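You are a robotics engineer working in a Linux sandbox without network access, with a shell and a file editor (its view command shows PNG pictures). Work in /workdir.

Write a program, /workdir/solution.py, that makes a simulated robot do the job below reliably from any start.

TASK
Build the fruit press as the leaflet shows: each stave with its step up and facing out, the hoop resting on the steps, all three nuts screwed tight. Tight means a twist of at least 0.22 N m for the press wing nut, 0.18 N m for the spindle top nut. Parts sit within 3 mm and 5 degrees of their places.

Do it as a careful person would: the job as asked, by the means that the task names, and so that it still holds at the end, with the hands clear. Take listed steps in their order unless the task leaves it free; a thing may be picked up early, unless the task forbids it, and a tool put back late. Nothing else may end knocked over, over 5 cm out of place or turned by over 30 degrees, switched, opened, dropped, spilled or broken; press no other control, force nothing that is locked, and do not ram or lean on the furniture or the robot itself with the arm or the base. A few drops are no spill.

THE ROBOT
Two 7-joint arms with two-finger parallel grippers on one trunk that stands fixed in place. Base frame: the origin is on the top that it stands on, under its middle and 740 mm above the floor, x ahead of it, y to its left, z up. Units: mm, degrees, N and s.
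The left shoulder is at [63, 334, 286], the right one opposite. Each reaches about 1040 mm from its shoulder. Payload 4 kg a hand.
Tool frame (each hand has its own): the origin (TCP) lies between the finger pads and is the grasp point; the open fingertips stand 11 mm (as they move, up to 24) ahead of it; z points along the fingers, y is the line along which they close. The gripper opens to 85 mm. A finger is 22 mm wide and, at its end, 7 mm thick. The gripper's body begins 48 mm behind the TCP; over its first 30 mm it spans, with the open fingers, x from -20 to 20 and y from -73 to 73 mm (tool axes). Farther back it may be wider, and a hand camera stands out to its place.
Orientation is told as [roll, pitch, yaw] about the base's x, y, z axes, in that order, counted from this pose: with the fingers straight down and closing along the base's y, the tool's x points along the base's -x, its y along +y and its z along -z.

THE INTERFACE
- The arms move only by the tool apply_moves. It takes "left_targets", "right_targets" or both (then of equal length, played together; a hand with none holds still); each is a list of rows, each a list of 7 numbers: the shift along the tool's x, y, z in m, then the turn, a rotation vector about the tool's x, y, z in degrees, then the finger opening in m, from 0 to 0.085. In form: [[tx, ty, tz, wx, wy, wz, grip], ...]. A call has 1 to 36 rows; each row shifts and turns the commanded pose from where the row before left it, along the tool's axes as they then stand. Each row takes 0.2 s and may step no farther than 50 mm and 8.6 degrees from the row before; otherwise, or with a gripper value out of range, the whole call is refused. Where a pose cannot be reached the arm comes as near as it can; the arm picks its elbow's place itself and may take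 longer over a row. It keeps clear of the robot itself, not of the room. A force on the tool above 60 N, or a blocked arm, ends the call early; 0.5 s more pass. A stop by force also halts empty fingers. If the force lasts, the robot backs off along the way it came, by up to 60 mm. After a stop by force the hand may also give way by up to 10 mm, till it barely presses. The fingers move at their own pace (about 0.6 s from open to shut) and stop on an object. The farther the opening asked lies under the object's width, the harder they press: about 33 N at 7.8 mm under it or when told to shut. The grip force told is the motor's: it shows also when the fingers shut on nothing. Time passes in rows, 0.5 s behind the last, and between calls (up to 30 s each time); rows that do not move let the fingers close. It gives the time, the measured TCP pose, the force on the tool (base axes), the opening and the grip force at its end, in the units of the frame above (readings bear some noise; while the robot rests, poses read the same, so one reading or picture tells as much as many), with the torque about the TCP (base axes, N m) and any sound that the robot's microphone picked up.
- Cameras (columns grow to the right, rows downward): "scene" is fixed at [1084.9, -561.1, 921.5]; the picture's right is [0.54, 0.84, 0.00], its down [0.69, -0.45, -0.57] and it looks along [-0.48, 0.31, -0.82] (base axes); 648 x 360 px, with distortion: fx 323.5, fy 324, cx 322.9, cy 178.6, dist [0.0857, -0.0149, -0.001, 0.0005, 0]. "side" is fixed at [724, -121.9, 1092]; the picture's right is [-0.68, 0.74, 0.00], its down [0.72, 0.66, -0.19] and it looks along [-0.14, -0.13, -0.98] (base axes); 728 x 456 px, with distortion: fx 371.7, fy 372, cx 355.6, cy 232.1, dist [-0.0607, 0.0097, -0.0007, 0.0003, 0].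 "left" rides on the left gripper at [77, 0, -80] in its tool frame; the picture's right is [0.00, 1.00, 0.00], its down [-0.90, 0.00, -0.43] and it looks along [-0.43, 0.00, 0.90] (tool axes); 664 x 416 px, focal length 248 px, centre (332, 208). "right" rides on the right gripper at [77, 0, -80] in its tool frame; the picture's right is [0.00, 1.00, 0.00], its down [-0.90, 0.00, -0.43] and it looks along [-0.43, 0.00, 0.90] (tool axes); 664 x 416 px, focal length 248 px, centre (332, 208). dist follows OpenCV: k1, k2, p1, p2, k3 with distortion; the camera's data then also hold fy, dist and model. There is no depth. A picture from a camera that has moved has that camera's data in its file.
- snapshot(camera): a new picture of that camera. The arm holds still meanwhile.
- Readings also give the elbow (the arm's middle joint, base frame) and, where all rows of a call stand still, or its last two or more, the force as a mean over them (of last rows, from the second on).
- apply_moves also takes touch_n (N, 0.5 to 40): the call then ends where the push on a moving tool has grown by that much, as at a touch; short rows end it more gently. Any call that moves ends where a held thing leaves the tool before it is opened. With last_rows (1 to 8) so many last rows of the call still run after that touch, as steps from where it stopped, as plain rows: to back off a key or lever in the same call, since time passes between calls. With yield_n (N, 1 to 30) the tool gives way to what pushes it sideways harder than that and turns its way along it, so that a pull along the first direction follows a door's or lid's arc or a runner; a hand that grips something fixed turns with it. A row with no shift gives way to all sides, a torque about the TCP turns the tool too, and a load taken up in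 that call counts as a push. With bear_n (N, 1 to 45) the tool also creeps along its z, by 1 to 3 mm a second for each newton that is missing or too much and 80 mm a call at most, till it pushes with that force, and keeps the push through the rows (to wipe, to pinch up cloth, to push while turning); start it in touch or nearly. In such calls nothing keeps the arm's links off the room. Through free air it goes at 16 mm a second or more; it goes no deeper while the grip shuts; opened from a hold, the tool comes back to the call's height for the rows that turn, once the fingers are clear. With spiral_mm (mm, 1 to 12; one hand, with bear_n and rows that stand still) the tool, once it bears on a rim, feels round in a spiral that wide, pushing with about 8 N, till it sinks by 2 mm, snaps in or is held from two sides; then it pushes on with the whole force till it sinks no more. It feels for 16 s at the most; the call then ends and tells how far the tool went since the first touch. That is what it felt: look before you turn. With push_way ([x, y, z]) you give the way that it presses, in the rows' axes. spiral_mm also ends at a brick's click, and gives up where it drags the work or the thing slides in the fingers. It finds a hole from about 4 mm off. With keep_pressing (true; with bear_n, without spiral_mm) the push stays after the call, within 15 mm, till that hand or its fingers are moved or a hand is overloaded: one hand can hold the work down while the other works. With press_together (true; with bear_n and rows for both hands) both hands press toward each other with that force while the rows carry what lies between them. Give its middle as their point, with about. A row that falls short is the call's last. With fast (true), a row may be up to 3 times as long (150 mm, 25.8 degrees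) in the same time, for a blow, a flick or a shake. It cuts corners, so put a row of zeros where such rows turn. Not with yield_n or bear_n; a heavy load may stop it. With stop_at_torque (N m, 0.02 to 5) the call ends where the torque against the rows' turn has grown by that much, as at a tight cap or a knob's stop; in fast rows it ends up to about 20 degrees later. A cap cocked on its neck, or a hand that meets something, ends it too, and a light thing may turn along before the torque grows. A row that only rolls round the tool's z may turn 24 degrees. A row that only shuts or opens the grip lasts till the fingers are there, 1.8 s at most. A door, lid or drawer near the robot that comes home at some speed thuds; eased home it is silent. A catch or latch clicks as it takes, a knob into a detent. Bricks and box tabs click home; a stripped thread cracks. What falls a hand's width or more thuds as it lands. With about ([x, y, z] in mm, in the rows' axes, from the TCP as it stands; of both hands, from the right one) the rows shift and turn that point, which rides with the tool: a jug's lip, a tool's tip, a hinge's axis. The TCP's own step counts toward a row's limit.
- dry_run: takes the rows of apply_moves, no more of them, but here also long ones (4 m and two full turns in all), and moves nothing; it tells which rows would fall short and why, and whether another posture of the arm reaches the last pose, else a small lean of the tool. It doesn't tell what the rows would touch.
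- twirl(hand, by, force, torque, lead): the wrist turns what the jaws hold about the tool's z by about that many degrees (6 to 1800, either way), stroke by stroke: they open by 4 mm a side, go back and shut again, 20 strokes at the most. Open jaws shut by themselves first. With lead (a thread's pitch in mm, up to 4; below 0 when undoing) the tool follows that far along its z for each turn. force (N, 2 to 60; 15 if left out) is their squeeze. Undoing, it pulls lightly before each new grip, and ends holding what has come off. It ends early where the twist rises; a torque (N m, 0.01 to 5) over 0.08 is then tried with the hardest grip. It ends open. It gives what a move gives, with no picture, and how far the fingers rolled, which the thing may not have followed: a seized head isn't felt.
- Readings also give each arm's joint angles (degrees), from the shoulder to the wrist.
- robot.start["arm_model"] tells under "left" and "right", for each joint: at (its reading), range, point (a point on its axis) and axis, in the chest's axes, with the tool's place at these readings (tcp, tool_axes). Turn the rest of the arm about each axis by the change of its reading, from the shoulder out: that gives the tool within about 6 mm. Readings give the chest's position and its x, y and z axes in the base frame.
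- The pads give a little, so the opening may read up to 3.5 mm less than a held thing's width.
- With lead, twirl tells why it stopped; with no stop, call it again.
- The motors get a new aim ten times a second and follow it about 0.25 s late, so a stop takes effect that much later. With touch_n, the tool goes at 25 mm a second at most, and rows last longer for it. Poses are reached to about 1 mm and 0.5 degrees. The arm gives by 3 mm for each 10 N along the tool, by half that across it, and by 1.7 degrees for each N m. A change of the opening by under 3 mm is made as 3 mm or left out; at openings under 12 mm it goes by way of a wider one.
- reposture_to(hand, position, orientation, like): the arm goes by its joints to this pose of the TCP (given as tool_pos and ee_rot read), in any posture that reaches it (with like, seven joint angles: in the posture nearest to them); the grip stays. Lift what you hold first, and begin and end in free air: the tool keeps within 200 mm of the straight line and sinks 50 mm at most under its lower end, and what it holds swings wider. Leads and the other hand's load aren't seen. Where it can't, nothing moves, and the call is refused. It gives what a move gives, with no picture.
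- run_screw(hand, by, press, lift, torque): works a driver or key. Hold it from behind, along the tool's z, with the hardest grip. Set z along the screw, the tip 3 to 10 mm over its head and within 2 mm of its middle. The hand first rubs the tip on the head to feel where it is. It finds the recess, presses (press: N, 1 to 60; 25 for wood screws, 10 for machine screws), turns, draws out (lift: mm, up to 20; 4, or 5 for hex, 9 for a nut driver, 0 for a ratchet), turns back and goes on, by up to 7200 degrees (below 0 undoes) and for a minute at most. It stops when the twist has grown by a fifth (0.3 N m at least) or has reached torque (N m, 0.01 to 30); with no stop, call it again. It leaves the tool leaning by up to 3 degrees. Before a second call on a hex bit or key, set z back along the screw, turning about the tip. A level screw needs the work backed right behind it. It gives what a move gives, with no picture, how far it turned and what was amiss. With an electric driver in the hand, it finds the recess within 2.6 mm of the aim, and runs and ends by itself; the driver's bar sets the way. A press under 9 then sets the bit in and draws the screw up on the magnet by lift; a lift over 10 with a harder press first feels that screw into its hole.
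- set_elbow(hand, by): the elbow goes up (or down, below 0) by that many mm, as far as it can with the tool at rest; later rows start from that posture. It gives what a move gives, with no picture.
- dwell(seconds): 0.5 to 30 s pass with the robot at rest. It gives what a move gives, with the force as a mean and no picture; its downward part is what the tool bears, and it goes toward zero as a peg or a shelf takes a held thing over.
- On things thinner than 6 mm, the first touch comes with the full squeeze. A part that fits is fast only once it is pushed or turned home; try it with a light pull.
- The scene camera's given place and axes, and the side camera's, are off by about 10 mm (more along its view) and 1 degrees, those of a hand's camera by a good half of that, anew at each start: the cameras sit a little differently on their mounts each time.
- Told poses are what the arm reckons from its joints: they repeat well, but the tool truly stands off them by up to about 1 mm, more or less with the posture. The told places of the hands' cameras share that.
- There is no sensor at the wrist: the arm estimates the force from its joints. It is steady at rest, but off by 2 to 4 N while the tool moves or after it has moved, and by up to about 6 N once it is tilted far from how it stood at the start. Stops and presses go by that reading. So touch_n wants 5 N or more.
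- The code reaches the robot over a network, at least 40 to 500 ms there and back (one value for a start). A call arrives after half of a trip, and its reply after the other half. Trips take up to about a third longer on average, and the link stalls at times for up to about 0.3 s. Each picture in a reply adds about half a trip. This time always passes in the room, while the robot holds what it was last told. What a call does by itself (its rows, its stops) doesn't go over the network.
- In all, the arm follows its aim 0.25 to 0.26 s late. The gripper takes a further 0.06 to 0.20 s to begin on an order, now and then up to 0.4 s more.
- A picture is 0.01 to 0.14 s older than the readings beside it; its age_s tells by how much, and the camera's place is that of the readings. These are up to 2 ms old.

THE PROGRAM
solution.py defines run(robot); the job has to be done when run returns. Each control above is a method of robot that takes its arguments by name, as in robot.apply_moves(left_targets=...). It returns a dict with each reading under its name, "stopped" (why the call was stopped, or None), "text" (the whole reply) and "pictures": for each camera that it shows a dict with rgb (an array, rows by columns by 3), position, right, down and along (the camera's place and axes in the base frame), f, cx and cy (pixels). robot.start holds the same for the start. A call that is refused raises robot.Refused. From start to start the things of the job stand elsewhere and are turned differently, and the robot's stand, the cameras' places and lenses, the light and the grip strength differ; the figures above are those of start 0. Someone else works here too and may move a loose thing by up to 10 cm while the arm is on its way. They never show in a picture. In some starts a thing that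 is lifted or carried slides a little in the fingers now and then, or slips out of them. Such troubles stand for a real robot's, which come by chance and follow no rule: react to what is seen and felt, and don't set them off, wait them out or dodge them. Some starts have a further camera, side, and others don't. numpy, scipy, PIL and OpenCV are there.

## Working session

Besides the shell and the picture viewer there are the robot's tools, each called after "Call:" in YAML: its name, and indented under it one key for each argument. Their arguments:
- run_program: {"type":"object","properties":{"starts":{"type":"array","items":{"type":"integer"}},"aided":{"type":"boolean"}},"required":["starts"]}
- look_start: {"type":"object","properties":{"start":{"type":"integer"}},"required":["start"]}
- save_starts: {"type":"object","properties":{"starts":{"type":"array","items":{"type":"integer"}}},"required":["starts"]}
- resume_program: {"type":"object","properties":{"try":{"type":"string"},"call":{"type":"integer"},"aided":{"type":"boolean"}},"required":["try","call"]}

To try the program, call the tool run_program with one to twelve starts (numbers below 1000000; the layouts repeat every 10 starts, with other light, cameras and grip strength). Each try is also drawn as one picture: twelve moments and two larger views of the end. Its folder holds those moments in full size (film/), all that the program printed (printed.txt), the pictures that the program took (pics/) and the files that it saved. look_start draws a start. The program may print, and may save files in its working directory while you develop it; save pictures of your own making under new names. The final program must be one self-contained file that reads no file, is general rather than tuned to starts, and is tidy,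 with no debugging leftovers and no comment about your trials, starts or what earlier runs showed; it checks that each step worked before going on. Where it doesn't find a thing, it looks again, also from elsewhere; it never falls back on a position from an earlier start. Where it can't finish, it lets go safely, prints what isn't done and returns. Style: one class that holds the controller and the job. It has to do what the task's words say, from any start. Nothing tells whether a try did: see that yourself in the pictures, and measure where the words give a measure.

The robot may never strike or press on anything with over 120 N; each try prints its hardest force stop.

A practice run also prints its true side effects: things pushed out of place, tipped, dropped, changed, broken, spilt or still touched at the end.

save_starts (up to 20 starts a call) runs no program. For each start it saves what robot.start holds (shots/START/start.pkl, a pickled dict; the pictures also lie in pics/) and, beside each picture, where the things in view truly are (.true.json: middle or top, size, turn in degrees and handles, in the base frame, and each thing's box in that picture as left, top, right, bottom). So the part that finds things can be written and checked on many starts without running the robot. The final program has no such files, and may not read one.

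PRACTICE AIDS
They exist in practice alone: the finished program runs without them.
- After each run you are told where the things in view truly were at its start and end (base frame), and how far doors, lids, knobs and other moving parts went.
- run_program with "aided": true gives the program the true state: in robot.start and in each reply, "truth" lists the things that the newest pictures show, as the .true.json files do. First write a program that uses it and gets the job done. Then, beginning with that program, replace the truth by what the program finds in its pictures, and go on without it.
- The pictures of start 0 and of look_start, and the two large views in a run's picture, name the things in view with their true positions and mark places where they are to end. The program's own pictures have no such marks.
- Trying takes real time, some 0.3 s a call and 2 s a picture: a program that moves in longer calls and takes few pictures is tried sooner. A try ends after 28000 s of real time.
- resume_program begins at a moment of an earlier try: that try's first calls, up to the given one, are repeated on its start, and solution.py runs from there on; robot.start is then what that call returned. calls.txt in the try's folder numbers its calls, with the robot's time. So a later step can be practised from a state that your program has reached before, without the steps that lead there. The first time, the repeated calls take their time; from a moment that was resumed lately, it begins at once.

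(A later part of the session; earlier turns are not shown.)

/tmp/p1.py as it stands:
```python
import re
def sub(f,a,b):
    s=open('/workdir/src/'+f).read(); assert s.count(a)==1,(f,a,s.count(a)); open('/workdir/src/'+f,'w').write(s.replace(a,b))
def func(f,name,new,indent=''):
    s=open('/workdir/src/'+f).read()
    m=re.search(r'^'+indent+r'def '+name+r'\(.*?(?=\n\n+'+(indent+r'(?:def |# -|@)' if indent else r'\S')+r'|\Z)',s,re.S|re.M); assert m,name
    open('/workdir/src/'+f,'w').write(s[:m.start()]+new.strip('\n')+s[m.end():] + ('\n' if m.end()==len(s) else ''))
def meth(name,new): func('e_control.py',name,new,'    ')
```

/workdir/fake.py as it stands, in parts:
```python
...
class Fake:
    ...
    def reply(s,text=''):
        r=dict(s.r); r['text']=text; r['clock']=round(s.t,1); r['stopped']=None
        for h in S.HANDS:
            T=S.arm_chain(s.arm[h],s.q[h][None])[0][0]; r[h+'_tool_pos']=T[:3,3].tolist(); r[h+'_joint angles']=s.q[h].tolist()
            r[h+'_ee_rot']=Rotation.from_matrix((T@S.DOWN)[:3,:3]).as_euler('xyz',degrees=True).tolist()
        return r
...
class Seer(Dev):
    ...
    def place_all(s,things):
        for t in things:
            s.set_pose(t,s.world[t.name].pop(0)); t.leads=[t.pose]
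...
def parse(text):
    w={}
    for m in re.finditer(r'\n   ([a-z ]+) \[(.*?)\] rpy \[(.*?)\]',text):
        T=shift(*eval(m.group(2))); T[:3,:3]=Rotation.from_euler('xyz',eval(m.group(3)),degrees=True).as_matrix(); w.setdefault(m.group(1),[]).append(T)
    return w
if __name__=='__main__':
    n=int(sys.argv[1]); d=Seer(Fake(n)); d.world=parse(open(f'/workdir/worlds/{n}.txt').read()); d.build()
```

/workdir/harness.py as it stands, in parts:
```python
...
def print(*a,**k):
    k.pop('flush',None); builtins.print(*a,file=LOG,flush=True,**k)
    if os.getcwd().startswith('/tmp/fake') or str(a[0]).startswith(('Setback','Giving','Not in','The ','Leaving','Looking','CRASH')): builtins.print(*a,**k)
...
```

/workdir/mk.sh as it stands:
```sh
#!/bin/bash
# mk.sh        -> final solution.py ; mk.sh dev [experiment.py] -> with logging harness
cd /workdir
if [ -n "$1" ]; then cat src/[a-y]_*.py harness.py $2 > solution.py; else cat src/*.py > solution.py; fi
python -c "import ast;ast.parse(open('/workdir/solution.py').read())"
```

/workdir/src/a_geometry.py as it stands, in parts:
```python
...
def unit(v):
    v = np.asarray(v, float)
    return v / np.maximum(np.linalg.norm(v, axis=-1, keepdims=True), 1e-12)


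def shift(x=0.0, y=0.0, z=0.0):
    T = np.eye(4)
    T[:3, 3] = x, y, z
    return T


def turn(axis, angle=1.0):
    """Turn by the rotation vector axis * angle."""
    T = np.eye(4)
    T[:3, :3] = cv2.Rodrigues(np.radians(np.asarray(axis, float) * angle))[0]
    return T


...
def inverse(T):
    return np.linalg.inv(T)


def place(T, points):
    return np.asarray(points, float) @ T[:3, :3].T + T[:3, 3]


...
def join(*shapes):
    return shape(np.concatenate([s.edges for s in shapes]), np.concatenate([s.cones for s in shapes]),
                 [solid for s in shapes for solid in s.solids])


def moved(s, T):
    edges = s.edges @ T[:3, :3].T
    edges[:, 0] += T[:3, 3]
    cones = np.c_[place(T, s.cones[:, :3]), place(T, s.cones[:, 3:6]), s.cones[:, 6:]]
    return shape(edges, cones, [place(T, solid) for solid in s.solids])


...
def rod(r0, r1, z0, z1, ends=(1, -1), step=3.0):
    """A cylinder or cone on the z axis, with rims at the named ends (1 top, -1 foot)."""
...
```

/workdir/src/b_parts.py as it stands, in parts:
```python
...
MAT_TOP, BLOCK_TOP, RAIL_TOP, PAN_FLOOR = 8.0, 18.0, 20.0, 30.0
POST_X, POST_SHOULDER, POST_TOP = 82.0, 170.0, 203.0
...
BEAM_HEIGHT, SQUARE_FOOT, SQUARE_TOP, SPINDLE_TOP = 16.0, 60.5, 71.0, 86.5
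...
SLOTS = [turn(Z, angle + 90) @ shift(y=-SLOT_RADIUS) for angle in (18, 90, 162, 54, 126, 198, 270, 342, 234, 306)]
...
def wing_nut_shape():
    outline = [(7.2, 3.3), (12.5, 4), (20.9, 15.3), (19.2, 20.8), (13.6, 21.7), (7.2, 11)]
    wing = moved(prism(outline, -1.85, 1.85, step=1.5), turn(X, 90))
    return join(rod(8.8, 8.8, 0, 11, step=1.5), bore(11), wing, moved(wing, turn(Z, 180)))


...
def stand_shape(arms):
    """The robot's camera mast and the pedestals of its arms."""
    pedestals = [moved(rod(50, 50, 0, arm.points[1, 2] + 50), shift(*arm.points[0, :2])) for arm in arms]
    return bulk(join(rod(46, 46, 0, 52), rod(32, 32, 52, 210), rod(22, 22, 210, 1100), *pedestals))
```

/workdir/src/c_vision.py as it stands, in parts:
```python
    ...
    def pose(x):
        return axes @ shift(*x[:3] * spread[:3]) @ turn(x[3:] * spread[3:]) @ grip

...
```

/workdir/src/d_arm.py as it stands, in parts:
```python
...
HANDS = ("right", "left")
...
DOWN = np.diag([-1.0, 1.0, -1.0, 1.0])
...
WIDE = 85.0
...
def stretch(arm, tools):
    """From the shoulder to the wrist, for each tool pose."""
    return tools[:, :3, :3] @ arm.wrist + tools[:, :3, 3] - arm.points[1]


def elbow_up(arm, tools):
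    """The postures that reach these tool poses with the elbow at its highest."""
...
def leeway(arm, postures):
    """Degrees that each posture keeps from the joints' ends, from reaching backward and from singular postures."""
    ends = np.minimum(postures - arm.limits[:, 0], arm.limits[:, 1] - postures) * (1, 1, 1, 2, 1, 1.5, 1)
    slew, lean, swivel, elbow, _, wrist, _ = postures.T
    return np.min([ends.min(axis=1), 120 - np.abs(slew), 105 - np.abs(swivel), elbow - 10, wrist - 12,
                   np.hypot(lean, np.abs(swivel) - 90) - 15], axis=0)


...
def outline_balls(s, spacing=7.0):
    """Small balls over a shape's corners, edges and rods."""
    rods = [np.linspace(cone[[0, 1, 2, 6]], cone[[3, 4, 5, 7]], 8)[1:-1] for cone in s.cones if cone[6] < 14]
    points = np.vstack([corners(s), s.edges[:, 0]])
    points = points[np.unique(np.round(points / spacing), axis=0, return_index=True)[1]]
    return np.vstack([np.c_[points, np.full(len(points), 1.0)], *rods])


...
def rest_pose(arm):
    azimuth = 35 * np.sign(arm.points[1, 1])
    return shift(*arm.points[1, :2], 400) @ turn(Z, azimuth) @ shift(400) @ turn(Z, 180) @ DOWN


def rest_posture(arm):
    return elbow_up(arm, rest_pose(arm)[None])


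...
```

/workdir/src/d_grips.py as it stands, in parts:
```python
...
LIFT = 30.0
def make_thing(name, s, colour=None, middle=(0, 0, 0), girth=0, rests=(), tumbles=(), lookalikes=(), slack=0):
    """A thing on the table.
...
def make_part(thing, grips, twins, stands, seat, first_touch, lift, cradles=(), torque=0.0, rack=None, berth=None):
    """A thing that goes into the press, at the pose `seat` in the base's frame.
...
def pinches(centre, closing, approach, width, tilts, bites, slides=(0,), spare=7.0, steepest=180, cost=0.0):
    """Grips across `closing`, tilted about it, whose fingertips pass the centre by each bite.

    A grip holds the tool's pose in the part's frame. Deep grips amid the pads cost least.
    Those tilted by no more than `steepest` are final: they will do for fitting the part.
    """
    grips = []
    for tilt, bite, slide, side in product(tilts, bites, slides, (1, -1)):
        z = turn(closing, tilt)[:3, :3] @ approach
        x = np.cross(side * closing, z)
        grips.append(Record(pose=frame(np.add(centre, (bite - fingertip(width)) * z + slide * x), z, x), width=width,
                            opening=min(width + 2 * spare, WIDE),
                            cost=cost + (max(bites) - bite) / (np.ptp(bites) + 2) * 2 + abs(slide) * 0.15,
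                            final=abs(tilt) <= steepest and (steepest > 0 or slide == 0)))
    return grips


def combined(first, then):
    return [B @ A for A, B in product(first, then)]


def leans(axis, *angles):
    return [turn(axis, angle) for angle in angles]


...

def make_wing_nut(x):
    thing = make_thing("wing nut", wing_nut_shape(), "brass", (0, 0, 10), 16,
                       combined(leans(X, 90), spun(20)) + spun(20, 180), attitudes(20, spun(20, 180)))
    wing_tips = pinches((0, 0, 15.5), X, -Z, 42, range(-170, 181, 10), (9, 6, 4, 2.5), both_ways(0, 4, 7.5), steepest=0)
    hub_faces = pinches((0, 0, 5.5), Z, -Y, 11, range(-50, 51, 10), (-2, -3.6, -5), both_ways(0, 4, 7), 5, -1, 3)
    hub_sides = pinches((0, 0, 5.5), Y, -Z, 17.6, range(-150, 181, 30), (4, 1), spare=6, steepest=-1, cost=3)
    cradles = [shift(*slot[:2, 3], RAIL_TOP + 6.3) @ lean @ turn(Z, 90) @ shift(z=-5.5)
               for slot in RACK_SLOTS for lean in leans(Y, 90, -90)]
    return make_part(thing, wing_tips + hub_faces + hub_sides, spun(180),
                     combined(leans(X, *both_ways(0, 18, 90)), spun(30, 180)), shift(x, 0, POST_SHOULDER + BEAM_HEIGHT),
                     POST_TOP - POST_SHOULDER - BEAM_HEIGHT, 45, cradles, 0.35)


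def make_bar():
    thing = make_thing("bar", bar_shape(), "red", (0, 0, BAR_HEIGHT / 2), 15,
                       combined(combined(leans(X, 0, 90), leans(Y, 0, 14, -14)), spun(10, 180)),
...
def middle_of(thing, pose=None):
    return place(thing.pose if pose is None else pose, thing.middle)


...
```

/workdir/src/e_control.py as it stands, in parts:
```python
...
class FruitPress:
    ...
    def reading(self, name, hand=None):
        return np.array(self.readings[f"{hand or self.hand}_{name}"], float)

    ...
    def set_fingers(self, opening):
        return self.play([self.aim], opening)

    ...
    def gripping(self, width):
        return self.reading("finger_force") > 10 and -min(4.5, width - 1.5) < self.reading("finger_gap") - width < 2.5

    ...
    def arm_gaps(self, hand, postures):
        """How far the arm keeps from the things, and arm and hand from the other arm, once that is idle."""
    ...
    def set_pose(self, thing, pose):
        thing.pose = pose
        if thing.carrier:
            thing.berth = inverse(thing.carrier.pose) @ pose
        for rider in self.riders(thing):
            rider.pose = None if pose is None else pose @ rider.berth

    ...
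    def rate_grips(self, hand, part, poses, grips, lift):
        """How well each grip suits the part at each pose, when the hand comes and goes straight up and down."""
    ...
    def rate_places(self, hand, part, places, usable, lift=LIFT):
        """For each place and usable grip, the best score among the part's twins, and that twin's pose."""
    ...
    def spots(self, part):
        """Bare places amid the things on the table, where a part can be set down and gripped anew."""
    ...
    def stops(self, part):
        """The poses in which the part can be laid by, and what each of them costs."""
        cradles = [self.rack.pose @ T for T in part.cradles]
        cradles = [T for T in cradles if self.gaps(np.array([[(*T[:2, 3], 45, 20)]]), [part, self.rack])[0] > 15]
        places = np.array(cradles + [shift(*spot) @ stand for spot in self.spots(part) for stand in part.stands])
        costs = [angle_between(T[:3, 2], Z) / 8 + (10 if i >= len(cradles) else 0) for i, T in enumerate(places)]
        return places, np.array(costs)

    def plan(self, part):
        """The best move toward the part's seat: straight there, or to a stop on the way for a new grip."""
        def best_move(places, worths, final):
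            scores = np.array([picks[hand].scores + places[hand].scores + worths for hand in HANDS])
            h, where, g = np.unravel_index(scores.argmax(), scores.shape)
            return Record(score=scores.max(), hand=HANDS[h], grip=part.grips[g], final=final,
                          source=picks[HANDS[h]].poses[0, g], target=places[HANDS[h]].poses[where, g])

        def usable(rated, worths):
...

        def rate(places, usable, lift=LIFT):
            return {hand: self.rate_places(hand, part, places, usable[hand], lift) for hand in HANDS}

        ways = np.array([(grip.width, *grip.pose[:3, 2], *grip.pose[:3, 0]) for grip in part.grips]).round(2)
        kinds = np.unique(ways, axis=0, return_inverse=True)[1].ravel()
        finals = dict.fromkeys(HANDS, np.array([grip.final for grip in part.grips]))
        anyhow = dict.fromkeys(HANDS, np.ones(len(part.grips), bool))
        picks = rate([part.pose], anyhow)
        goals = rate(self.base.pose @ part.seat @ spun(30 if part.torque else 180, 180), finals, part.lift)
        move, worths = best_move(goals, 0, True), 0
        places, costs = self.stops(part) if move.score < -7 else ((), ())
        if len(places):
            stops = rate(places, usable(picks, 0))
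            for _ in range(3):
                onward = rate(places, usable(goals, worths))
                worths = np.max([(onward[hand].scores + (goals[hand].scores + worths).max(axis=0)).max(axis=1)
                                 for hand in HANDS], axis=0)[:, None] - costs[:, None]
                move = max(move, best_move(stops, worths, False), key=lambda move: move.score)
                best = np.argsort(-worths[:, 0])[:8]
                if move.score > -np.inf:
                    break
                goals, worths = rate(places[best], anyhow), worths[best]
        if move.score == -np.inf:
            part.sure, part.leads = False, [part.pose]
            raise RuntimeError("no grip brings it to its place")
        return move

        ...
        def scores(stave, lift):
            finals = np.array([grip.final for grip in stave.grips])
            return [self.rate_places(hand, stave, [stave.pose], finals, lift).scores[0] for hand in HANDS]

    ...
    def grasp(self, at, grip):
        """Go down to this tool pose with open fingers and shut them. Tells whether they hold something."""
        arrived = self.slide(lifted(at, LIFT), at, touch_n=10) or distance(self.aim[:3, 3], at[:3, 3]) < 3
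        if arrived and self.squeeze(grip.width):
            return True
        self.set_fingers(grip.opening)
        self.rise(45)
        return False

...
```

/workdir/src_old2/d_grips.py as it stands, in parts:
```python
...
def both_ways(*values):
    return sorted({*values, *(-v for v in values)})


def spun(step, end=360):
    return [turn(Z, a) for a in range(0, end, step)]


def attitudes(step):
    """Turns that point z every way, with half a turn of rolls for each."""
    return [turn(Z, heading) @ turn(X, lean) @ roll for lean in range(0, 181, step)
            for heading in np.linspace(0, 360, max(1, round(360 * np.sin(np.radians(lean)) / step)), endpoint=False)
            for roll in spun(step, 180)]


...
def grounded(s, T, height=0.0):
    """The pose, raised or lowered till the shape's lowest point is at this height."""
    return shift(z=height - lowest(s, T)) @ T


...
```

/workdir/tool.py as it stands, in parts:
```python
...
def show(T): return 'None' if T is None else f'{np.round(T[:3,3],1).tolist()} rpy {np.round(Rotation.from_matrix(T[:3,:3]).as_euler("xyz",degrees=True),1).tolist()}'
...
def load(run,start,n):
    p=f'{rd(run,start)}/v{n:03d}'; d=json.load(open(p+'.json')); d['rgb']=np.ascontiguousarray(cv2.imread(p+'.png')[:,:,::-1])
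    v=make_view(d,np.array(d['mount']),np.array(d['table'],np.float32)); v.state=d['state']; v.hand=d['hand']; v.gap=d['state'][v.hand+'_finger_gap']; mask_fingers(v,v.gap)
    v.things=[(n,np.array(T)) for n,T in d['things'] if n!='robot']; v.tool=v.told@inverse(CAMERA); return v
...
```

```bash
cd /workdir; cat t22.py; cat worlds/5.txt; grep -h "EXAMINED wing" runs/020_*/log.txt | sort | uniq -c | head -30; python - <<'E'
import json
for s in range(20,30):
    d=json.load(open(f'/workdir/runs/019_start{s}/truth.json'))
    L=d if isinstance(d,list) else d['things']
    print(s,[(t['name'][-8:],t['centre'],t['yaw'],t['tilt']) for t in L if 'nut' in t['name']])
E
```

```text
"""offline: finder on run 019 views"""
import os,sys,glob,json,pickle,time
os.makedirs('/tmp/fake',exist_ok=True); os.chdir('/tmp/fake'); sys.path.insert(0,'/workdir')
from solution import *
import builtins,solution
def views(run,hand,idx,M):
    out=[]
    for p in sorted(glob.glob(f'/workdir/runs/{run}/v*.png')):
        d=json.load(open(p[:-3]+'json'))
        if d['hand']==hand: out.append((p,d))
    res=[]
    for i in idx:
        if i>=len(out): continue
        p,d=out[i]; d['rgb']=np.ascontiguousarray(cv2.imread(p)[:,:,::-1]); v=make_view(d,M); mask_fingers(v,d['state'][hand+'_finger_gap']); res.append(v)
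    return res
if __name__=='__main__':
  for s in map(int,sys.argv[1:]):
    st=pickle.load(open(f'/workdir/shots/{s%10}/start.pkl','rb')); d=Dev(Record(start=st)); t=time.time()
    M=pickle.load(open('/workdir/mounts_pads.pkl','rb')); d.mounts={h:M.get((s,h),M[s,'right']) for h in HANDS}
    vs={'right':views(f'019_start{s}','right',(0,1,2,3,4,6),d.mounts['right'])}
    vs['left']=views(f'019_start{s}','left',(2,3),d.mounts['left']) or views(f'019_start{s}','right',(2,),d.mounts['right'])
    print('START',s); d.calibrate(vs); d.find_parts(vs['right']+vs['left']); print('time',time.time()-t)
    print([(t['name'].split()[-1],t['centre'],t['yaw'],t['tilt']) for t in json.load(open(f'/workdir/runs/019_start{s}/truth.json')) if 'stave' not in t['name']])
WORLD 
   base [550.7, -168.9, 0.0] rpy [0.0, 0.0, 0.1] 
   rack [270.8, -222.2, 0.0] rpy [0.0, 0.0, -0.9] 
   mat [835.8, -229.6, 0.0] rpy [0.0, 0.0, 0.1] 
   leaflet [806.6, -53.9, 0.0] rpy [0.0, 0.0, -3.5] 
   ring [825.8, -155.9, 8.0] rpy [0.0, -0.0, 0.0] 
   hoop [685.0, -353.2, 4.6] rpy [1.9, -4.3, -0.0] 
   plunger [828.0, -275.9, 8.0] rpy [0.0, 0.0, -0.0] 
   beam [272.5, -115.2, 53.6] rpy [0.0, 0.0, -0.9] 
   wing nut [137.7, -339.8, 17.3] rpy [93.8, -17.4, 78.9] 
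   wing nut [137.6, -247.1, 9.9] rpy [-8.7, 9.4, 144.6] 
   bar [321.5, -395.8, 13.8] rpy [90.0, 0.0, 157.9] 
   top nut [934.3, -376.9, 2.4] rpy [8.5, -15.0, -0.9]
time 54.70139718055725
[('base', [550.0, -180.0, 102.0], 0.0, 0), ('ring', [825.0, -156.0, 17.0], 0.0, 0), ('hoop', [683.0, -353.0, 18.0], 169.0, 5), ('plunger', [827.0, -276.0, 54.0], -81.0, 0), ('spindle', [272.0, -115.0, 75.0], -1.0, 0), ('bar', [323.0, -390.0, 14.0], 158.0, 90)]
     14 EXAMINED wing nut False None
      1 EXAMINED wing nut True [136.6, -339.8, 16.6] rpy [90.6, -15.5, 80.3]
      1 EXAMINED wing nut True [177.7, -376.5, 13.2] rpy [121.1, -1.3, -38.1]
      1 EXAMINED wing nut True [207.6, -235.2, 16.6] rpy [88.8, -16.6, -167.2]
      1 EXAMINED wing nut True [259.6, -258.9, 26.8] rpy [89.5, 3.7, 89.5]
      2 EXAMINED wing nut True [319.1, -147.9, 17.2] rpy [-92.2, -19.3, -122.3]
      1 EXAMINED wing nut True [319.3, -147.4, 16.9] rpy [91.4, 18.0, 57.3]
      1 EXAMINED wing nut True [319.4, -147.3, 16.8] rpy [-91.4, -17.3, -123.6]
      1 EXAMINED wing nut True [319.4, -147.4, 17.0] rpy [-91.7, -19.0, -122.5]
      1 EXAMINED wing nut True [319.4, -147.4, 17.0] rpy [91.7, 19.1, 56.9]
      1 EXAMINED wing nut True [319.4, -147.5, 16.7] rpy [-90.6, -18.9, -123.1]
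      1 EXAMINED wing nut True [319.5, -147.9, 17.0] rpy [91.8, 18.4, 57.3]
      1 EXAMINED wing nut True [319.7, -147.3, 16.8] rpy [91.2, 18.3, 56.3]
      1 EXAMINED wing nut True [319.7, -147.8, 16.7] rpy [-90.1, -18.8, -123.2]
      1 EXAMINED wing nut True [319.8, -147.1, 18.0] rpy [-92.6, -21.4, -123.9]
      1 EXAMINED wing nut True [350.3, -391.2, 9.0] rpy [-89.2, -21.1, 30.9]
      1 EXAMINED wing nut True [362.6, -255.3, 27.7] rpy [90.4, -22.3, 89.4]
      1 EXAMINED wing nut True [364.4, -259.8, 27.1] rpy [91.7, -2.9, 89.7]
      1 EXAMINED wing nut True [376.1, 45.7, 0.0] rpy [-0.0, 0.0, 59.9]
      2 EXAMINED wing nut True [385.9, -191.6, 27.5] rpy [170.0, -56.5, -167.4]
      1 EXAMINED wing nut True [438.8, 36.5, 0.0] rpy [0.0, 0.0, 29.3]
      1 EXAMINED wing nut True [439.2, 35.2, 0.0] rpy [-0.0, 0.0, 60.0]
      1 EXAMINED wing nut True [474.5, -356.6, 8.8] rpy [88.0, -2.4, -138.3]
      1 EXAMINED wing nut True [476.2, -182.6, 187.2] rpy [-0.0, -0.0, -7.7]
      1 EXAMINED wing nut True [476.3, -169.2, 185.4] rpy [0.0, -0.0, 9.8]
      1 EXAMINED wing nut True [476.4, -168.4, 185.9] rpy [0.0, 0.0, 71.8]
      1 EXAMINED wing nut True [476.7, -359.7, 8.6] rpy [-89.2, -18.0, 61.4]
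      1 EXAMINED wing nut True [476.8, -168.4, 185.2] rpy [0.0, -0.0, 42.2]
      1 EXAMINED wing nut True [476.8, -168.6, 185.9] rpy [-0.0, -0.0, 11.2]
      1 EXAMINED wing nut True [477.1, -169.1, 186.0] rpy [-5.9, -0.3, 15.2]
20 []
21 []
22 []
23 []
24 []
25 []
26 []
27 []
28 []
29 []
```

```bash
cd /workdir; export OMP_NUM_THREADS=1; ./mk.sh dev; (python t22.py 20 21 22 23 24 > /tmp/w1.txt 2>&1 & python t22.py 25 26 27 28 29 > /tmp/w2.txt 2>&1; wait); cat /tmp/w1.txt /tmp/w2.txt | grep -v "match\|refit" | grep "START\|nut\|bar \|hoop \|time\|Error" | cut -c1-150
```

```text
START 20
   hoop [775.5, -315.2, 8.0] rpy [0.0, 0.0, 0.0] 
   wing nut [474.6, -356.5, 8.8] rpy [90.0, -0.0, -138.2] 
   wing nut [179.6, -374.1, 12.1] rpy [110.4, -1.9, -37.2] 
   bar [265.2, -334.3, 18.0] rpy [0.0, -0.0, 0.2] 
   top nut [967.0, -355.4, 9.1] rpy [2.9, 7.4, 0.2]
time 32.021409034729004
START 21
   hoop [789.4, -334.8, 8.0] rpy [-0.0, -0.0, 0.0] 
   wing nut [204.8, -235.8, 16.8] rpy [90.0, 2.9, -167.3] 
   wing nut [350.0, -392.0, 8.7] rpy [90.7, 16.7, -149.6] 
   bar [196.7, -351.6, 8.0] rpy [-0.0, 0.0, 171.4] 
   top nut [978.6, -358.2, 3.6] rpy [26.6, -0.0, -93.1]
time 36.875542640686035
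START 22
   hoop [772.6, -296.8, 11.4] rpy [-1.9, 3.0, -0.0] 
   wing nut [143.2, -274.5, 13.4] rpy [90.0, 0.0, -50.0] 
   wing nut [404.0, -333.5, 16.8] rpy [90.0, -0.0, -105.4] 
   bar [259.4, -348.3, 5.3] rpy [3.3, -0.8, 35.6] 
   top nut None
time 35.8252170085907
START 23
   hoop [784.6, -355.0, 8.0] rpy [-0.0, -0.0, 0.0] 
   wing nut [367.1, -342.4, 8.0] rpy [-0.0, -0.0, -4.2] 
   wing nut [125.8, -212.7, 1.4] rpy [8.5, 3.5, 68.0] 
   bar [257.1, -333.1, 18.0] rpy [0.0, -0.0, -5.0] 
   top nut [953.7, -146.4, 8.9] rpy [2.7, 5.5, 0.1]
time 41.468883991241455
START 24
   hoop [720.3, -360.1, 5.8] rpy [3.1, -5.2, -0.1] 
   wing nut [414.4, -298.5, 9.5] rpy [94.2, -5.6, 4.6] 
   wing nut [376.9, -125.8, 17.1] rpy [93.1, 15.0, 88.0] 
   bar [247.6, -347.5, 9.4] rpy [6.5, -5.2, 78.5] 
   top nut [974.0, -148.6, 2.4] rpy [7.4, -15.9, -1.0]
time 22.815304279327393
START 25
   hoop [685.0, -353.3, 4.8] rpy [1.9, -4.5, -0.0] 
   wing nut [137.5, -339.8, 17.2] rpy [93.2, -17.7, 78.9] 
   wing nut [124.8, -265.0, 8.2] rpy [72.4, 11.2, 154.9] 
   bar [321.4, -395.8, 13.8] rpy [90.0, -0.0, 157.8] 
   top nut [935.9, -377.0, 2.4] rpy [8.3, -15.5, -1.2]
time 39.41503119468689
START 26
   hoop [615.4, 158.2, 8.0] rpy [-0.0, 0.0, 0.1] 
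   wing nut [267.1, -53.6, 16.8] rpy [86.2, 2.1, -136.5] 
   wing nut [197.9, 87.7, 8.7] rpy [90.5, -17.9, -43.9] 
   bar [379.8, -146.9, 13.8] rpy [90.0, 0.0, 42.1] 
   top nut [664.4, 303.2, 8.0] rpy [0.0, 0.0, 0.0]
time 31.279228687286377
START 27
   hoop [765.8, -323.8, 8.0] rpy [-0.0, -0.0, -0.0] 
   wing nut [129.4, -254.3, 8.8] rpy [88.2, 2.9, -76.9] 
   wing nut [297.7, -362.6, 8.6] rpy [86.6, 18.0, -55.1] 
   bar [267.1, -320.1, 18.0] rpy [0.0, 0.0, -0.7] 
   top nut [857.3, -347.4, 10.4] rpy [-5.6, -17.0, 0.8]
time 40.81590390205383
START 28
   hoop [754.2, -332.9, 8.0] rpy [-0.0, -0.0, 0.0] 
   wing nut [459.9, -359.2, 8.8] rpy [90.0, 0.0, -106.0] 
   wing nut [392.2, -141.4, 16.8] rpy [87.5, -3.0, 23.1] 
   bar [239.3, -345.7, 10.8] rpy [-15.0, -10.2, 55.4] 
   top nut [878.7, -362.2, 2.9] rpy [0.4, -21.0, -0.1]
time 25.47099494934082
START 29
   hoop [618.3, 184.2, 10.9] rpy [2.4, -1.8, -0.0] 
   wing nut [212.1, -186.1, 17.4] rpy [93.1, -0.7, 60.9] 
   wing nut [354.6, -117.3, 8.0] rpy [0.0, -0.0, 45.6] 
   bar [296.9, -216.1, 8.7] rpy [2.8, 0.3, 56.4] 
   top nut [673.4, 584.2, 32.7] rpy [170.3, 17.0, -0.5]
time 36.97948980331421
```

```bash
cd /workdir; export OMP_NUM_THREADS=1; python - <<'E'
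import re
t=open('/tmp/w1.txt').read()+open('/tmp/w2.txt').read()
for m in re.finditer(r'START 2(\d).*?(WORLD.*?)\ntime',t,re.S): open(f'/workdir/worlds/{m.group(1)}.txt','w').write(m.group(2)+'\n')
E
sed -i 's/top nut None/top nut [960.0, -350.0, 13.4] rpy [90.0, 0.0, 20.0]/' worlds/2.txt
sed -i 's/wing nut \[137.5, -339.8, 17.2\].*/wing nut [136.6, -339.8, 16.8] rpy [90.0, -16.0, 80.3]/; s/wing nut \[124.8.*/wing nut [129.0, -252.0, 8.8] rpy [90.0, 17.0, 150.0]/' worlds/5.txt
cat > /tmp/p2.py <<'E'
exec(open('/tmp/p1.py').read())
func('d_grips.py','make_wing_nut','''
def make_wing_nut(x):
    thing = make_thing("wing nut", wing_nut_shape(), "brass", (0, 0, 10), 16,
                       combined(leans(X, 90), spun(20)) + spun(20, 180), attitudes(20, spun(20, 180)))
    wing_tips = pinches((0, 0, 15.5), X, -Z, 42, range(-170, 181, 10), (9, 6, 4, 2.5), both_ways(0, 4, 7.5), steepest=0)
    between_wings = pinches((0, 0, 8.6), Z, -Y, 17.2, range(-60, 61, 10), (6.5, 4, 2), (0,), 5, -1, 1.5)
    hub_faces = pinches((0, 0, 5.5), Z, -Y, 11, range(-50, 51, 10), (-2, -3.6), both_ways(0, 4, 7), 5, -1, 5)
    hub_sides = pinches((0, 0, 5.5), Y, -Z, 17.6, range(-150, 181, 30), (4, 1), spare=6, steepest=-1, cost=3)
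    one_wing = pinches((16.2, 0, 16.4), unit((56, 0, -38)), -Y, 8.6, range(-180, 180, 15), (5, 2.5), both_ways(0, 4, 8), 4, -1, 4)
    cradles = [shift(*slot[:2, 3], RAIL_TOP + 6.3) @ lean @ turn(Z, 90) @ shift(z=-5.5)
               for slot in RACK_SLOTS for lean in leans(Y, 90, -90)]
    return make_part(thing, wing_tips + between_wings + hub_faces + hub_sides + one_wing, spun(180),
                     combined(leans(X, *both_ways(0, 18, 90)), spun(30, 180)), shift(x, 0, POST_SHOULDER + BEAM_HEIGHT),
                     POST_TOP - POST_SHOULDER - BEAM_HEIGHT, 45, cradles, 0.35)
''')
sub('b_parts.py','moved(rod(50, 50, 0,','moved(rod(58, 58, 0,')
E
python /tmp/p2.py; ./mk.sh dev
cat > cov.py <<'E'
"""planner coverage at the nut stage"""
import sys; sys.argv=sys.argv; 
from fake import *
def world(n,upto='wing nut'):
    d=Seer(Fake(n)); d.world=parse(open(f'/workdir/worlds/{n}.txt').read()); d.place_all(d.fixtures); d.place_all([p for p in d.parts if not p.carrier])
    for s,T in zip(d.staves,d.ring.seat@SLOTS): s.seat=T
    for p in d.parts:
        if p.name==upto: break
        p.carrier=d.base; d.set_pose(p,d.base.pose@p.seat)
    for h in HANDS:
        d.robot.q[h]=rest_posture(d.arms[h])[0]; d.robot.T[h]=rest_pose(d.arms[h]); d.aims[h]=rest_pose(d.arms[h])
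    d.readings=d.robot.reply(); return d
def picks(d,p):
    out=[]
    for h in HANDS:
        r=d.rate_places(h,p,[p.pose],np.ones(len(p.grips),bool)).scores[0]
        W=np.array([g.width for g in p.grips])
        out.append(h[0]+' '+' '.join(f'w{w}:{(r[W==w]>-np.inf).sum()}/{r[W==w].max():.1f}' for w in dict.fromkeys(W) if (r[W==w]>-np.inf).any()))
    return ' | '.join(out)
if __name__=='__main__':
  for n in map(int,sys.argv[1:]):
    d=world(n)
    if n==1: d.upper_parts[4].pose=parse('\n   a [319.4, -147.4, 17.0] rpy [91.0, 18.0, 57.3]')['a'][0]
    for p in d.upper_parts[3:5]:
        builtins.print(n,show(p.pose),picks(d,p))
E
(python cov.py 0 1 2 3 4 > /tmp/c1.txt 2>&1 & python cov.py 5 6 7 8 9 > /tmp/c2.txt 2>&1; wait); cat /tmp/c1.txt /tmp/c2.txt
```

```text
0 [474.6, -356.5, 8.8] rpy [90.0, 0.0, -138.2] r w42.0:222/0.2 w17.2:15/-0.8 w11.0:54/-3.5 w8.6:49/-3.3 | l w42.0:46/-3.1 w8.6:5/-7.0
0 [179.6, -374.1, 12.1] rpy [110.4, -1.9, -37.2] r w11.0:18/-5.3 | l 
1 [204.8, -235.8, 16.8] rpy [90.0, 2.9, -167.3] r w42.0:20/-2.2 w11.0:7/-6.0 w8.6:3/-6.0 | l w42.0:30/-2.4 w11.0:18/-8.4 w8.6:14/-5.8
1 [319.4, -147.4, 17.0] rpy [91.0, 18.0, 57.3] r w8.6:9/-4.4 | l w8.6:2/-10.7
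2 [143.2, -274.5, 13.4] rpy [90.0, 0.0, -50.0] r w11.0:2/-7.4 w8.6:3/-6.0 | l w42.0:4/-4.9 w8.6:9/-7.3
2 [404.0, -333.5, 16.8] rpy [90.0, 0.0, -105.4] r w42.0:120/0.1 w17.2:18/-2.9 w11.0:62/-4.0 w8.6:18/-3.9 | l w42.0:108/-2.7 w17.2:4/-5.1 w11.0:20/-6.2
3 [367.1, -342.4, 8.0] rpy [0.0, 0.0, -4.2] r w42.0:312/0.7 w8.6:54/-3.4 | l w42.0:338/-0.6 w8.6:13/-8.0
3 [125.8, -212.7, 1.4] rpy [8.5, 3.5, 68.0] r  | l 
4 [414.4, -298.5, 9.5] rpy [94.2, -5.6, 4.6] r w17.2:1/-3.1 w11.0:15/-3.6 w8.6:10/-4.6 | l w11.0:12/-7.4 w8.6:14/-6.7
4 [376.9, -125.8, 17.1] rpy [93.1, 15.0, 88.0] r w17.2:14/-1.2 w11.0:75/-3.8 w8.6:20/-3.0 | l w17.2:14/-3.2 w11.0:69/-5.9
5 [136.6, -339.8, 16.8] rpy [90.0, -16.0, 80.3] r  | l 
5 [129.0, -252.0, 8.8] rpy [90.0, 17.0, 150.0] r  | l w11.0:2/-8.9
6 [267.1, -53.6, 16.8] rpy [86.2, 2.1, -136.5] r w42.0:212/-0.9 w8.6:13/-5.0 | l w42.0:174/-2.1 w8.6:21/-6.0
6 [197.9, 87.7, 8.7] rpy [90.5, -17.9, -43.9] r w11.0:36/-4.0 | l w11.0:5/-8.9
7 [129.4, -254.3, 8.8] rpy [88.2, 2.9, -76.9] r w42.0:4/-3.6 | l w42.0:20/-3.9 w8.6:5/-7.1
7 [297.7, -362.6, 8.6] rpy [86.6, 18.0, -55.1] r w11.0:38/-4.5 w8.6:20/-5.1 | l w11.0:6/-8.3
8 [459.9, -359.2, 8.8] rpy [90.0, 0.0, -106.0] r w42.0:120/0.3 w17.2:20/-1.3 w11.0:62/-3.8 w8.6:56/-3.5 | l w42.0:56/-3.5 w11.0:2/-6.9 w8.6:6/-6.3
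8 [392.2, -141.4, 16.8] rpy [87.5, -3.0, 23.1] r w42.0:48/-2.1 w17.2:3/-2.1 w11.0:5/-5.3 w8.6:24/-4.7 | l w42.0:20/-3.0 w17.2:11/-3.0 w11.0:37/-5.9 w8.6:17/-5.4
9 [212.1, -186.1, 17.4] rpy [93.1, -0.7, 60.9] r w42.0:28/-1.6 w8.6:8/-5.2 | l w42.0:152/-1.7 w11.0:14/-7.9 w8.6:43/-5.3
9 [354.6, -117.3, 8.0] rpy [0.0, 0.0, 45.6] r w42.0:424/1.0 w17.6:2/-3.5 w8.6:59/-3.5 | l w42.0:222/-0.1 w17.6:2/-4.6 w8.6:44/-6.0
```

```bash
cd /workdir; export OMP_NUM_THREADS=1; cat > /tmp/p2.py <<'E'
exec(open('/tmp/p1.py').read())
func('d_grips.py','make_wing_nut','''
def make_wing_nut(x):
    thing = make_thing("wing nut", wing_nut_shape(), "brass", (0, 0, 10), 16,
                       combined(leans(X, 90), spun(20)) + spun(20, 180), attitudes(20, spun(20, 180)))
    wing_tips = pinches((0, 0, 15.5), X, -Z, 42, range(-170, 181, 10), (9, 6, 4, 2.5), both_ways(0, 4, 7.5), steepest=0)
    between_wings = pinches((0, 0, 8.6), Z, -Y, 17.2, range(-60, 61, 10), (6.5, 4, 2), (0,), 5, -1, 1.5)
    hub_faces = pinches((0, 0, 5.5), Z, -Y, 11, range(-50, 51, 10), (-2, -3.6), both_ways(0, 4, 7), 5, -1, 4.5)
    cradles = [shift(*slot[:2, 3], RAIL_TOP + 6.3) @ lean @ turn(Z, 90) @ shift(z=-5.5)
               for slot in RACK_SLOTS for lean in leans(Y, 90, -90)]
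    return make_part(thing, wing_tips + between_wings + hub_faces, spun(180),
                     combined(leans(X, *both_ways(0, 18, 90)), spun(30, 180)), shift(x, 0, POST_SHOULDER + BEAM_HEIGHT),
                     POST_TOP - POST_SHOULDER - BEAM_HEIGHT, 45, cradles, 0.35)
''')
sub('d_grips.py','''                            opening=min(width + 2 * spare, WIDE),''','''                            opening=min(width + 2 * spare, WIDE), rough=False,''')
sub('d_grips.py','''def combined(first, then):''','''def rough_grips(part):
    """Grips from all sides on the part as it lies. Those cost least that meet it deep and at opposite points."""
    grips, balls = [], outline_balls(part.shape, 2)
    for R in attitudes(16, spun(15, 180)):
        axes = (inverse(part.pose) @ R @ DOWN)[:3, :3]
        points = (balls[:, :3] - part.middle) @ axes
        for slide, bite in product(both_ways(0, 8, 15), (6, 3, 0)) if R[2, 2] > 0.6 else ():
            between = (np.abs(points[:, 0] - slide) < 11.5) & (points[:, 2] < bite)
            if between.sum() > 8:
                reaches = [side * points[between, 1] + balls[between, 3] - 1 for side in (1, -1)]
                a, b = (points[between][reach > reach.max() - 1.5].mean(axis=0) for reach in reaches)
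                width = 2 * np.ceil((reaches[0].max() + reaches[1].max()) / 2)
                cost = (4 * np.hypot(*(a - b)[::2]) / max(width, 4) + abs(slide) / 10
                        + max(0, 5 - bite + max(a[2], b[2])) / 2)
                if cost < 3.5 and width < 60:
                    centre = part.middle + axes @ (slide, (reaches[0].max() - reaches[1].max()) / 2, 0)
                    grips += pinches(centre, axes[:, 1], axes[:, 2], width, (0,), (bite,), (0,), 4, -1, cost)
    for grip in grips:
        grip.rough = True
    return grips


def combined(first, then):''')
f='e_control.py'
meth('squeeze','''
    def squeeze(self, grip):
        """Shut the fingers hard. Tells whether they hold a thing of the grip's width, or with a rough grip of any."""
        shut = self.set_fingers(0 if grip.rough else max(grip.width - 11, 0))
        if grip.rough:
            grip.width = max(float(self.reading("finger_gap")), 4)
        return shut and self.gripping(grip.width)
''')
sub(f,'self.squeeze(grip.width)','self.squeeze(grip)')
sub(f,'''    def plan(self, part):''','''    def plan_rough(self, part):
        """The best move that takes the part, gripped anyhow, out of a tight corner to a bare place."""
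        grips, moves = rough_grips(part), [Record(score=-np.inf)]
        lying = shift(*middle_of(part) * (-1, -1, 0)) @ part.pose
        places = np.array([grounded(part.shape, shift(*spot) @ R @ lying, height)
                           for spot in self.spots(part) for R in spun(45) for height in (1, 6)])
        for hand in HANDS if grips else ():
            picks = self.rate_grips(hand, part, part.pose[None], grips, LIFT)[0] - (hand != self.hand)
            best = np.argsort(-picks)[:12]
            scores = picks[best] + self.rate_grips(hand, part, places, [grips[i] for i in best], LIFT) / 4
            where, g = np.unravel_index(scores.argmax(), scores.shape)
            moves.append(Record(score=scores.max(), hand=hand, grip=grips[best[g]], final=False, source=part.pose,
                                target=places[where]))
        return max(moves, key=lambda move: move.score)

    def plan(self, part):''')
sub(f,'''        picks = rate([part.pose], anyhow)
''','''        picks = rate([part.pose], anyhow)
        ease = max(picks[hand].scores.max() for hand in HANDS)
        if ease < -6.5 and not part.carrier:
            move = self.plan_rough(part)
            if move.score > ease:
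                return move
''')
sub(f,'''self.stops(part) if move.score < -7 else ((), ())''','''self.stops(part) if move.score < -7 and ease > -np.inf else ((), ())''')
sub(f,'''        if move.score == -np.inf:
            part.sure''','''        if move.score == -np.inf and ease > -np.inf:
            move = self.plan_rough(part)
        if move.score == -np.inf:
            part.sure''')
E
python /tmp/p2.py; ./mk.sh dev
python - <<'E'
s=open('/workdir/cov.py').read()
s=s.replace("picks(d,p))\n","picks(d,p))\n        try: d.plan(p)\n        except RuntimeError as e: builtins.print('   FAIL',e)\n")
open('/workdir/cov.py','w').write(s)
E
sed -i 's/wing nut \[125.8.*/wing nut [126.0, -213.0, 8.0] rpy [0.0, 0.0, 68.0]/' worlds/3.txt
(python cov.py 0 1 2 3 4 > /tmp/c1.txt 2>&1 & python cov.py 5 6 7 8 9 > /tmp/c2.txt 2>&1; wait); cat /tmp/c1.txt /tmp/c2.txt | cut -c1-220
```

```text
0 [474.6, -356.5, 8.8] rpy [90.0, 0.0, -138.2] r w42.0:222/0.2 w17.2:15/-0.8 w11.0:54/-3.0 | l w42.0:46/-3.1
PLAN wing nut right final False score -11.1 w42 grip [0.0, -20.1, 22.6] rpy [0.0, 50.0, -90.0] tilt 40->32 to [457.4, 45.6, 2.7] rpy [-18.0, 0.0, 30.0] 9.2s
0 [179.6, -374.1, 12.1] rpy [110.4, -1.9, -37.2] r w11.0:18/-4.8 | l 
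PLAN wing nut right final False score -25.1 w11 grip [11.7, 24.8, 5.5] rpy [90.0, 0.0, 140.0] tilt 42->40 to [259.3, -259.6, 26.3] rpy [90.0, 0.0, 90.0] 27.9s
1 [204.8, -235.8, 16.8] rpy [90.0, 2.9, -167.3] r w42.0:20/-2.2 w11.0:7/-5.5 | l w42.0:30/-2.4 w11.0:18/-7.9
PLAN wing nut right final False score -10.9 w42 grip [0.0, 18.6, 25.9] rpy [0.0, 40.0, 90.0] tilt 50->40 to [379.0, 54.4, 0.0] rpy [0.0, 0.0, 30.0] 5.3s
1 [319.4, -147.4, 17.0] rpy [91.0, 18.0, 57.3] r  | l 
PLAN wing nut right final False score -0.7 w22.0 grip [-5.4, 18.9, 5.5] rpy [109.9, -26.9, 160.9] tilt 32->32 to [370.6, 59.8, 14.8] rpy [91.0, 18.0, 57.3] 6.8s
2 [143.2, -274.5, 13.4] rpy [90.0, 0.0, -50.0] r w11.0:2/-6.9 | l w42.0:4/-4.9
PLAN wing nut left final False score -24.6 w42 grip [0.0, 21.3, 15.7] rpy [180.0, -70.0, 90.0] tilt 20->20 to [203.8, -172.1, 26.3] rpy [90.0, 0.0, 92.0] 27.3s
2 [404.0, -333.5, 16.8] rpy [90.0, 0.0, -105.4] r w42.0:120/0.1 w17.2:18/-2.9 w11.0:62/-3.5 | l w42.0:108/-2.7 w17.2:4/-5.1 w11.0:20/-5.7
PLAN wing nut left final False score -14.2 w42 grip [0.0, -19.6, 19.0] rpy [0.0, 80.0, -90.0] tilt 10->62 to [465.2, 50.5, 2.7] rpy [-18.0, 0.0, -30.0] 10.3s
3 [367.1, -342.4, 8.0] rpy [0.0, 0.0, -4.2] r w42.0:312/0.7 | l w42.0:338/-0.6
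PLAN wing nut right final False score -3.2 w42 grip [0.0, 2.3, 28.7] rpy [0.0, 10.0, 90.0] tilt 10->10 to [375.6, 40.8, 0.0] rpy [0.0, 0.0, -120.0] 7.7s
3 [126.0, -213.0, 8.0] rpy [0.0, 0.0, 68.0] r  | l w42.0:128/-1.7
PLAN wing nut left final False score -8.7 w42 grip [0.0, -5.1, 30.0] rpy [0.0, -10.0, -90.0] tilt 10->10 to [375.6, 40.8, 0.0] rpy [0.0, 0.0, -120.0] 6.1s
4 [414.4, -298.5, 9.5] rpy [94.2, -5.6, 4.6] r w17.2:1/-3.1 w11.0:15/-3.1 | l w11.0:12/-6.9
PLAN wing nut right final False score -23.3 w11 grip [9.8, 24.9, 5.5] rpy [90.0, 0.0, 150.0] tilt 25->30 to [209.8, -192.1, 26.3] rpy [90.0, 0.0, 91.5] 21.9s
4 [376.9, -125.8, 17.1] rpy [93.1, 15.0, 88.0] r w17.2:14/-1.2 w11.0:75/-3.3 | l w17.2:14/-3.2 w11.0:69/-5.4
PLAN wing nut right final False score -21.5 w17.2 grip [0.0, 22.4, 8.6] rpy [-90.0, 0.0, 0.0] tilt 15->0 to [367.6, -258.0, 26.3] rpy [90.0, 0.0, 91.5] 24.3s
5 [136.6, -339.8, 16.8] rpy [90.0, -16.0, 80.3] r  | l 
PLAN wing nut right final False score -0.8 w26.0 grip [18.0, 21.4, 18.5] rpy [-7.6, 41.6, 57.8] tilt 48->48 to [356.5, 42.8, 9.5] rpy [90.0, -16.0, -144.7] 3.4s
5 [129.0, -252.0, 8.8] rpy [90.0, 17.0, 150.0] r  | l w11.0:2/-8.4
PLAN wing nut right final False score -2.3 w14.0 grip [-16.8, 22.6, 3.7] rpy [-87.3, 17.3, 65.8] tilt 48->48 to [345.7, 42.3, 9.6] rpy [90.0, 17.0, 150.0] 4.1s
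6 [267.1, -53.6, 16.8] rpy [86.2, 2.1, -136.5] r w42.0:212/-0.9 | l w42.0:174/-2.1
PLAN wing nut right final False score -9.4 w42 grip [0.0, 17.8, 25.2] rpy [0.0, 50.0, 90.0] tilt 36->50 to [468.5, -28.7, 0.0] rpy [0.0, 0.0, -120.0] 7.9s
6 [197.9, 87.7, 8.7] rpy [90.5, -17.9, -43.9] r w11.0:36/-3.5 | l w11.0:5/-8.4
PLAN wing nut right final False score -24.8 w11 grip [0.7, 26.8, 5.5] rpy [90.0, 0.0, 170.0] tilt 8->10 to [152.9, -92.1, 26.3] rpy [90.0, 0.0, 131.4] 32.1s
7 [129.4, -254.3, 8.8] rpy [88.2, 2.9, -76.9] r w42.0:4/-3.6 | l w42.0:20/-3.9
PLAN wing nut left final False score -23.2 w42 grip [0.0, 20.1, 12.4] rpy [180.0, -70.0, 90.0] tilt 22->20 to [262.4, -244.7, 26.3] rpy [90.0, 0.0, 89.3] 24.0s
7 [297.7, -362.6, 8.6] rpy [86.6, 18.0, -55.1] r w11.0:38/-4.0 | l w11.0:6/-7.8
PLAN wing nut right final False score -24.4 w11 grip [9.8, 24.9, 5.5] rpy [90.0, 0.0, 150.0] tilt 48->30 to [211.2, -174.1, 26.3] rpy [90.0, 0.0, 89.3] 23.9s
8 [459.9, -359.2, 8.8] rpy [90.0, 0.0, -106.0] r w42.0:120/0.3 w17.2:20/-1.3 w11.0:62/-3.3 | l w42.0:56/-3.5 w11.0:2/-6.4
PLAN wing nut left final False score -14.9 w42 grip [0.0, 18.6, 25.9] rpy [0.0, -40.0, -90.0] tilt 50->40 to [450.5, 52.2, 0.0] rpy [0.0, 0.0, 120.0] 9.3s
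8 [392.2, -141.4, 16.8] rpy [87.5, -3.0, 23.1] r w42.0:48/-2.1 w17.2:3/-2.1 w11.0:5/-4.8 | l w42.0:20/-3.0 w17.2:11/-3.0 w11.0:37/-5.4
PLAN wing nut right final False score -13.9 w42 grip [0.0, -20.3, 15.0] rpy [0.0, 80.0, -90.0] tilt 8->62 to [390.5, 52.2, 2.7] rpy [-18.0, 0.0, -120.0] 4.7s
9 [212.1, -186.1, 17.4] rpy [93.1, -0.7, 60.9] r w42.0:28/-1.6 | l w42.0:152/-1.7 w11.0:14/-7.4
PLAN wing nut right final False score -10.4 w42 grip [0.0, 16.3, 23.3] rpy [0.0, 40.0, 90.0] tilt 53->22 to [467.0, -30.1, 2.7] rpy [18.0, 0.0, -150.0] 7.0s
9 [354.6, -117.3, 8.0] rpy [0.0, 0.0, 45.6] r w42.0:424/1.0 | l w42.0:222/-0.1
PLAN wing nut right final True score 3.2 w42 grip [0.0, 0.0, 28.9] rpy [0.0, 0.0, 90.0] tilt 0->0 to [425.9, 187.0, 186.0] rpy [0.0, 0.0, 134.1] 2.3s
```

```bash
cd /workdir; export OMP_NUM_THREADS=1; cat > /tmp/t.py <<'E'
from cov import *
d=world(3); p=d.upper_parts[3]; fin=np.array([g.final for g in p.grips])
for h in HANDS:
    builtins.print(h,d.rate_places(h,p,[p.pose],fin).scores[0][fin], d.rate_places(h,p,d.base.pose@p.seat@spun(30,180),fin,45).scores.max(axis=0)[fin])
g=[g for g in p.grips if g.final][0]; T=p.pose@g.pose; q=elbow_up(d.arm,T[None]); builtins.print(q,leeway(d.arm,q),d.arm_gaps('right',q),np.linalg.norm(stretch(d.arm,T[None])))
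E
python /tmp/t.py
```

```text
right [-inf -inf -inf -inf -inf -inf -inf -inf] [2.4 2.4 1.7 1.7 1.2 1.2 0.8 0.8]
left [-inf -inf -inf -inf -inf -inf -inf -inf] [-0.5 -0.5 -1.2 -1.2 -1.7 -1.7 -2.1 -2.1]
[[ -2.7  30.8  -0.2 132.2   0.3  17.   88.1]] [5.] [30.] 313.061443195475
```

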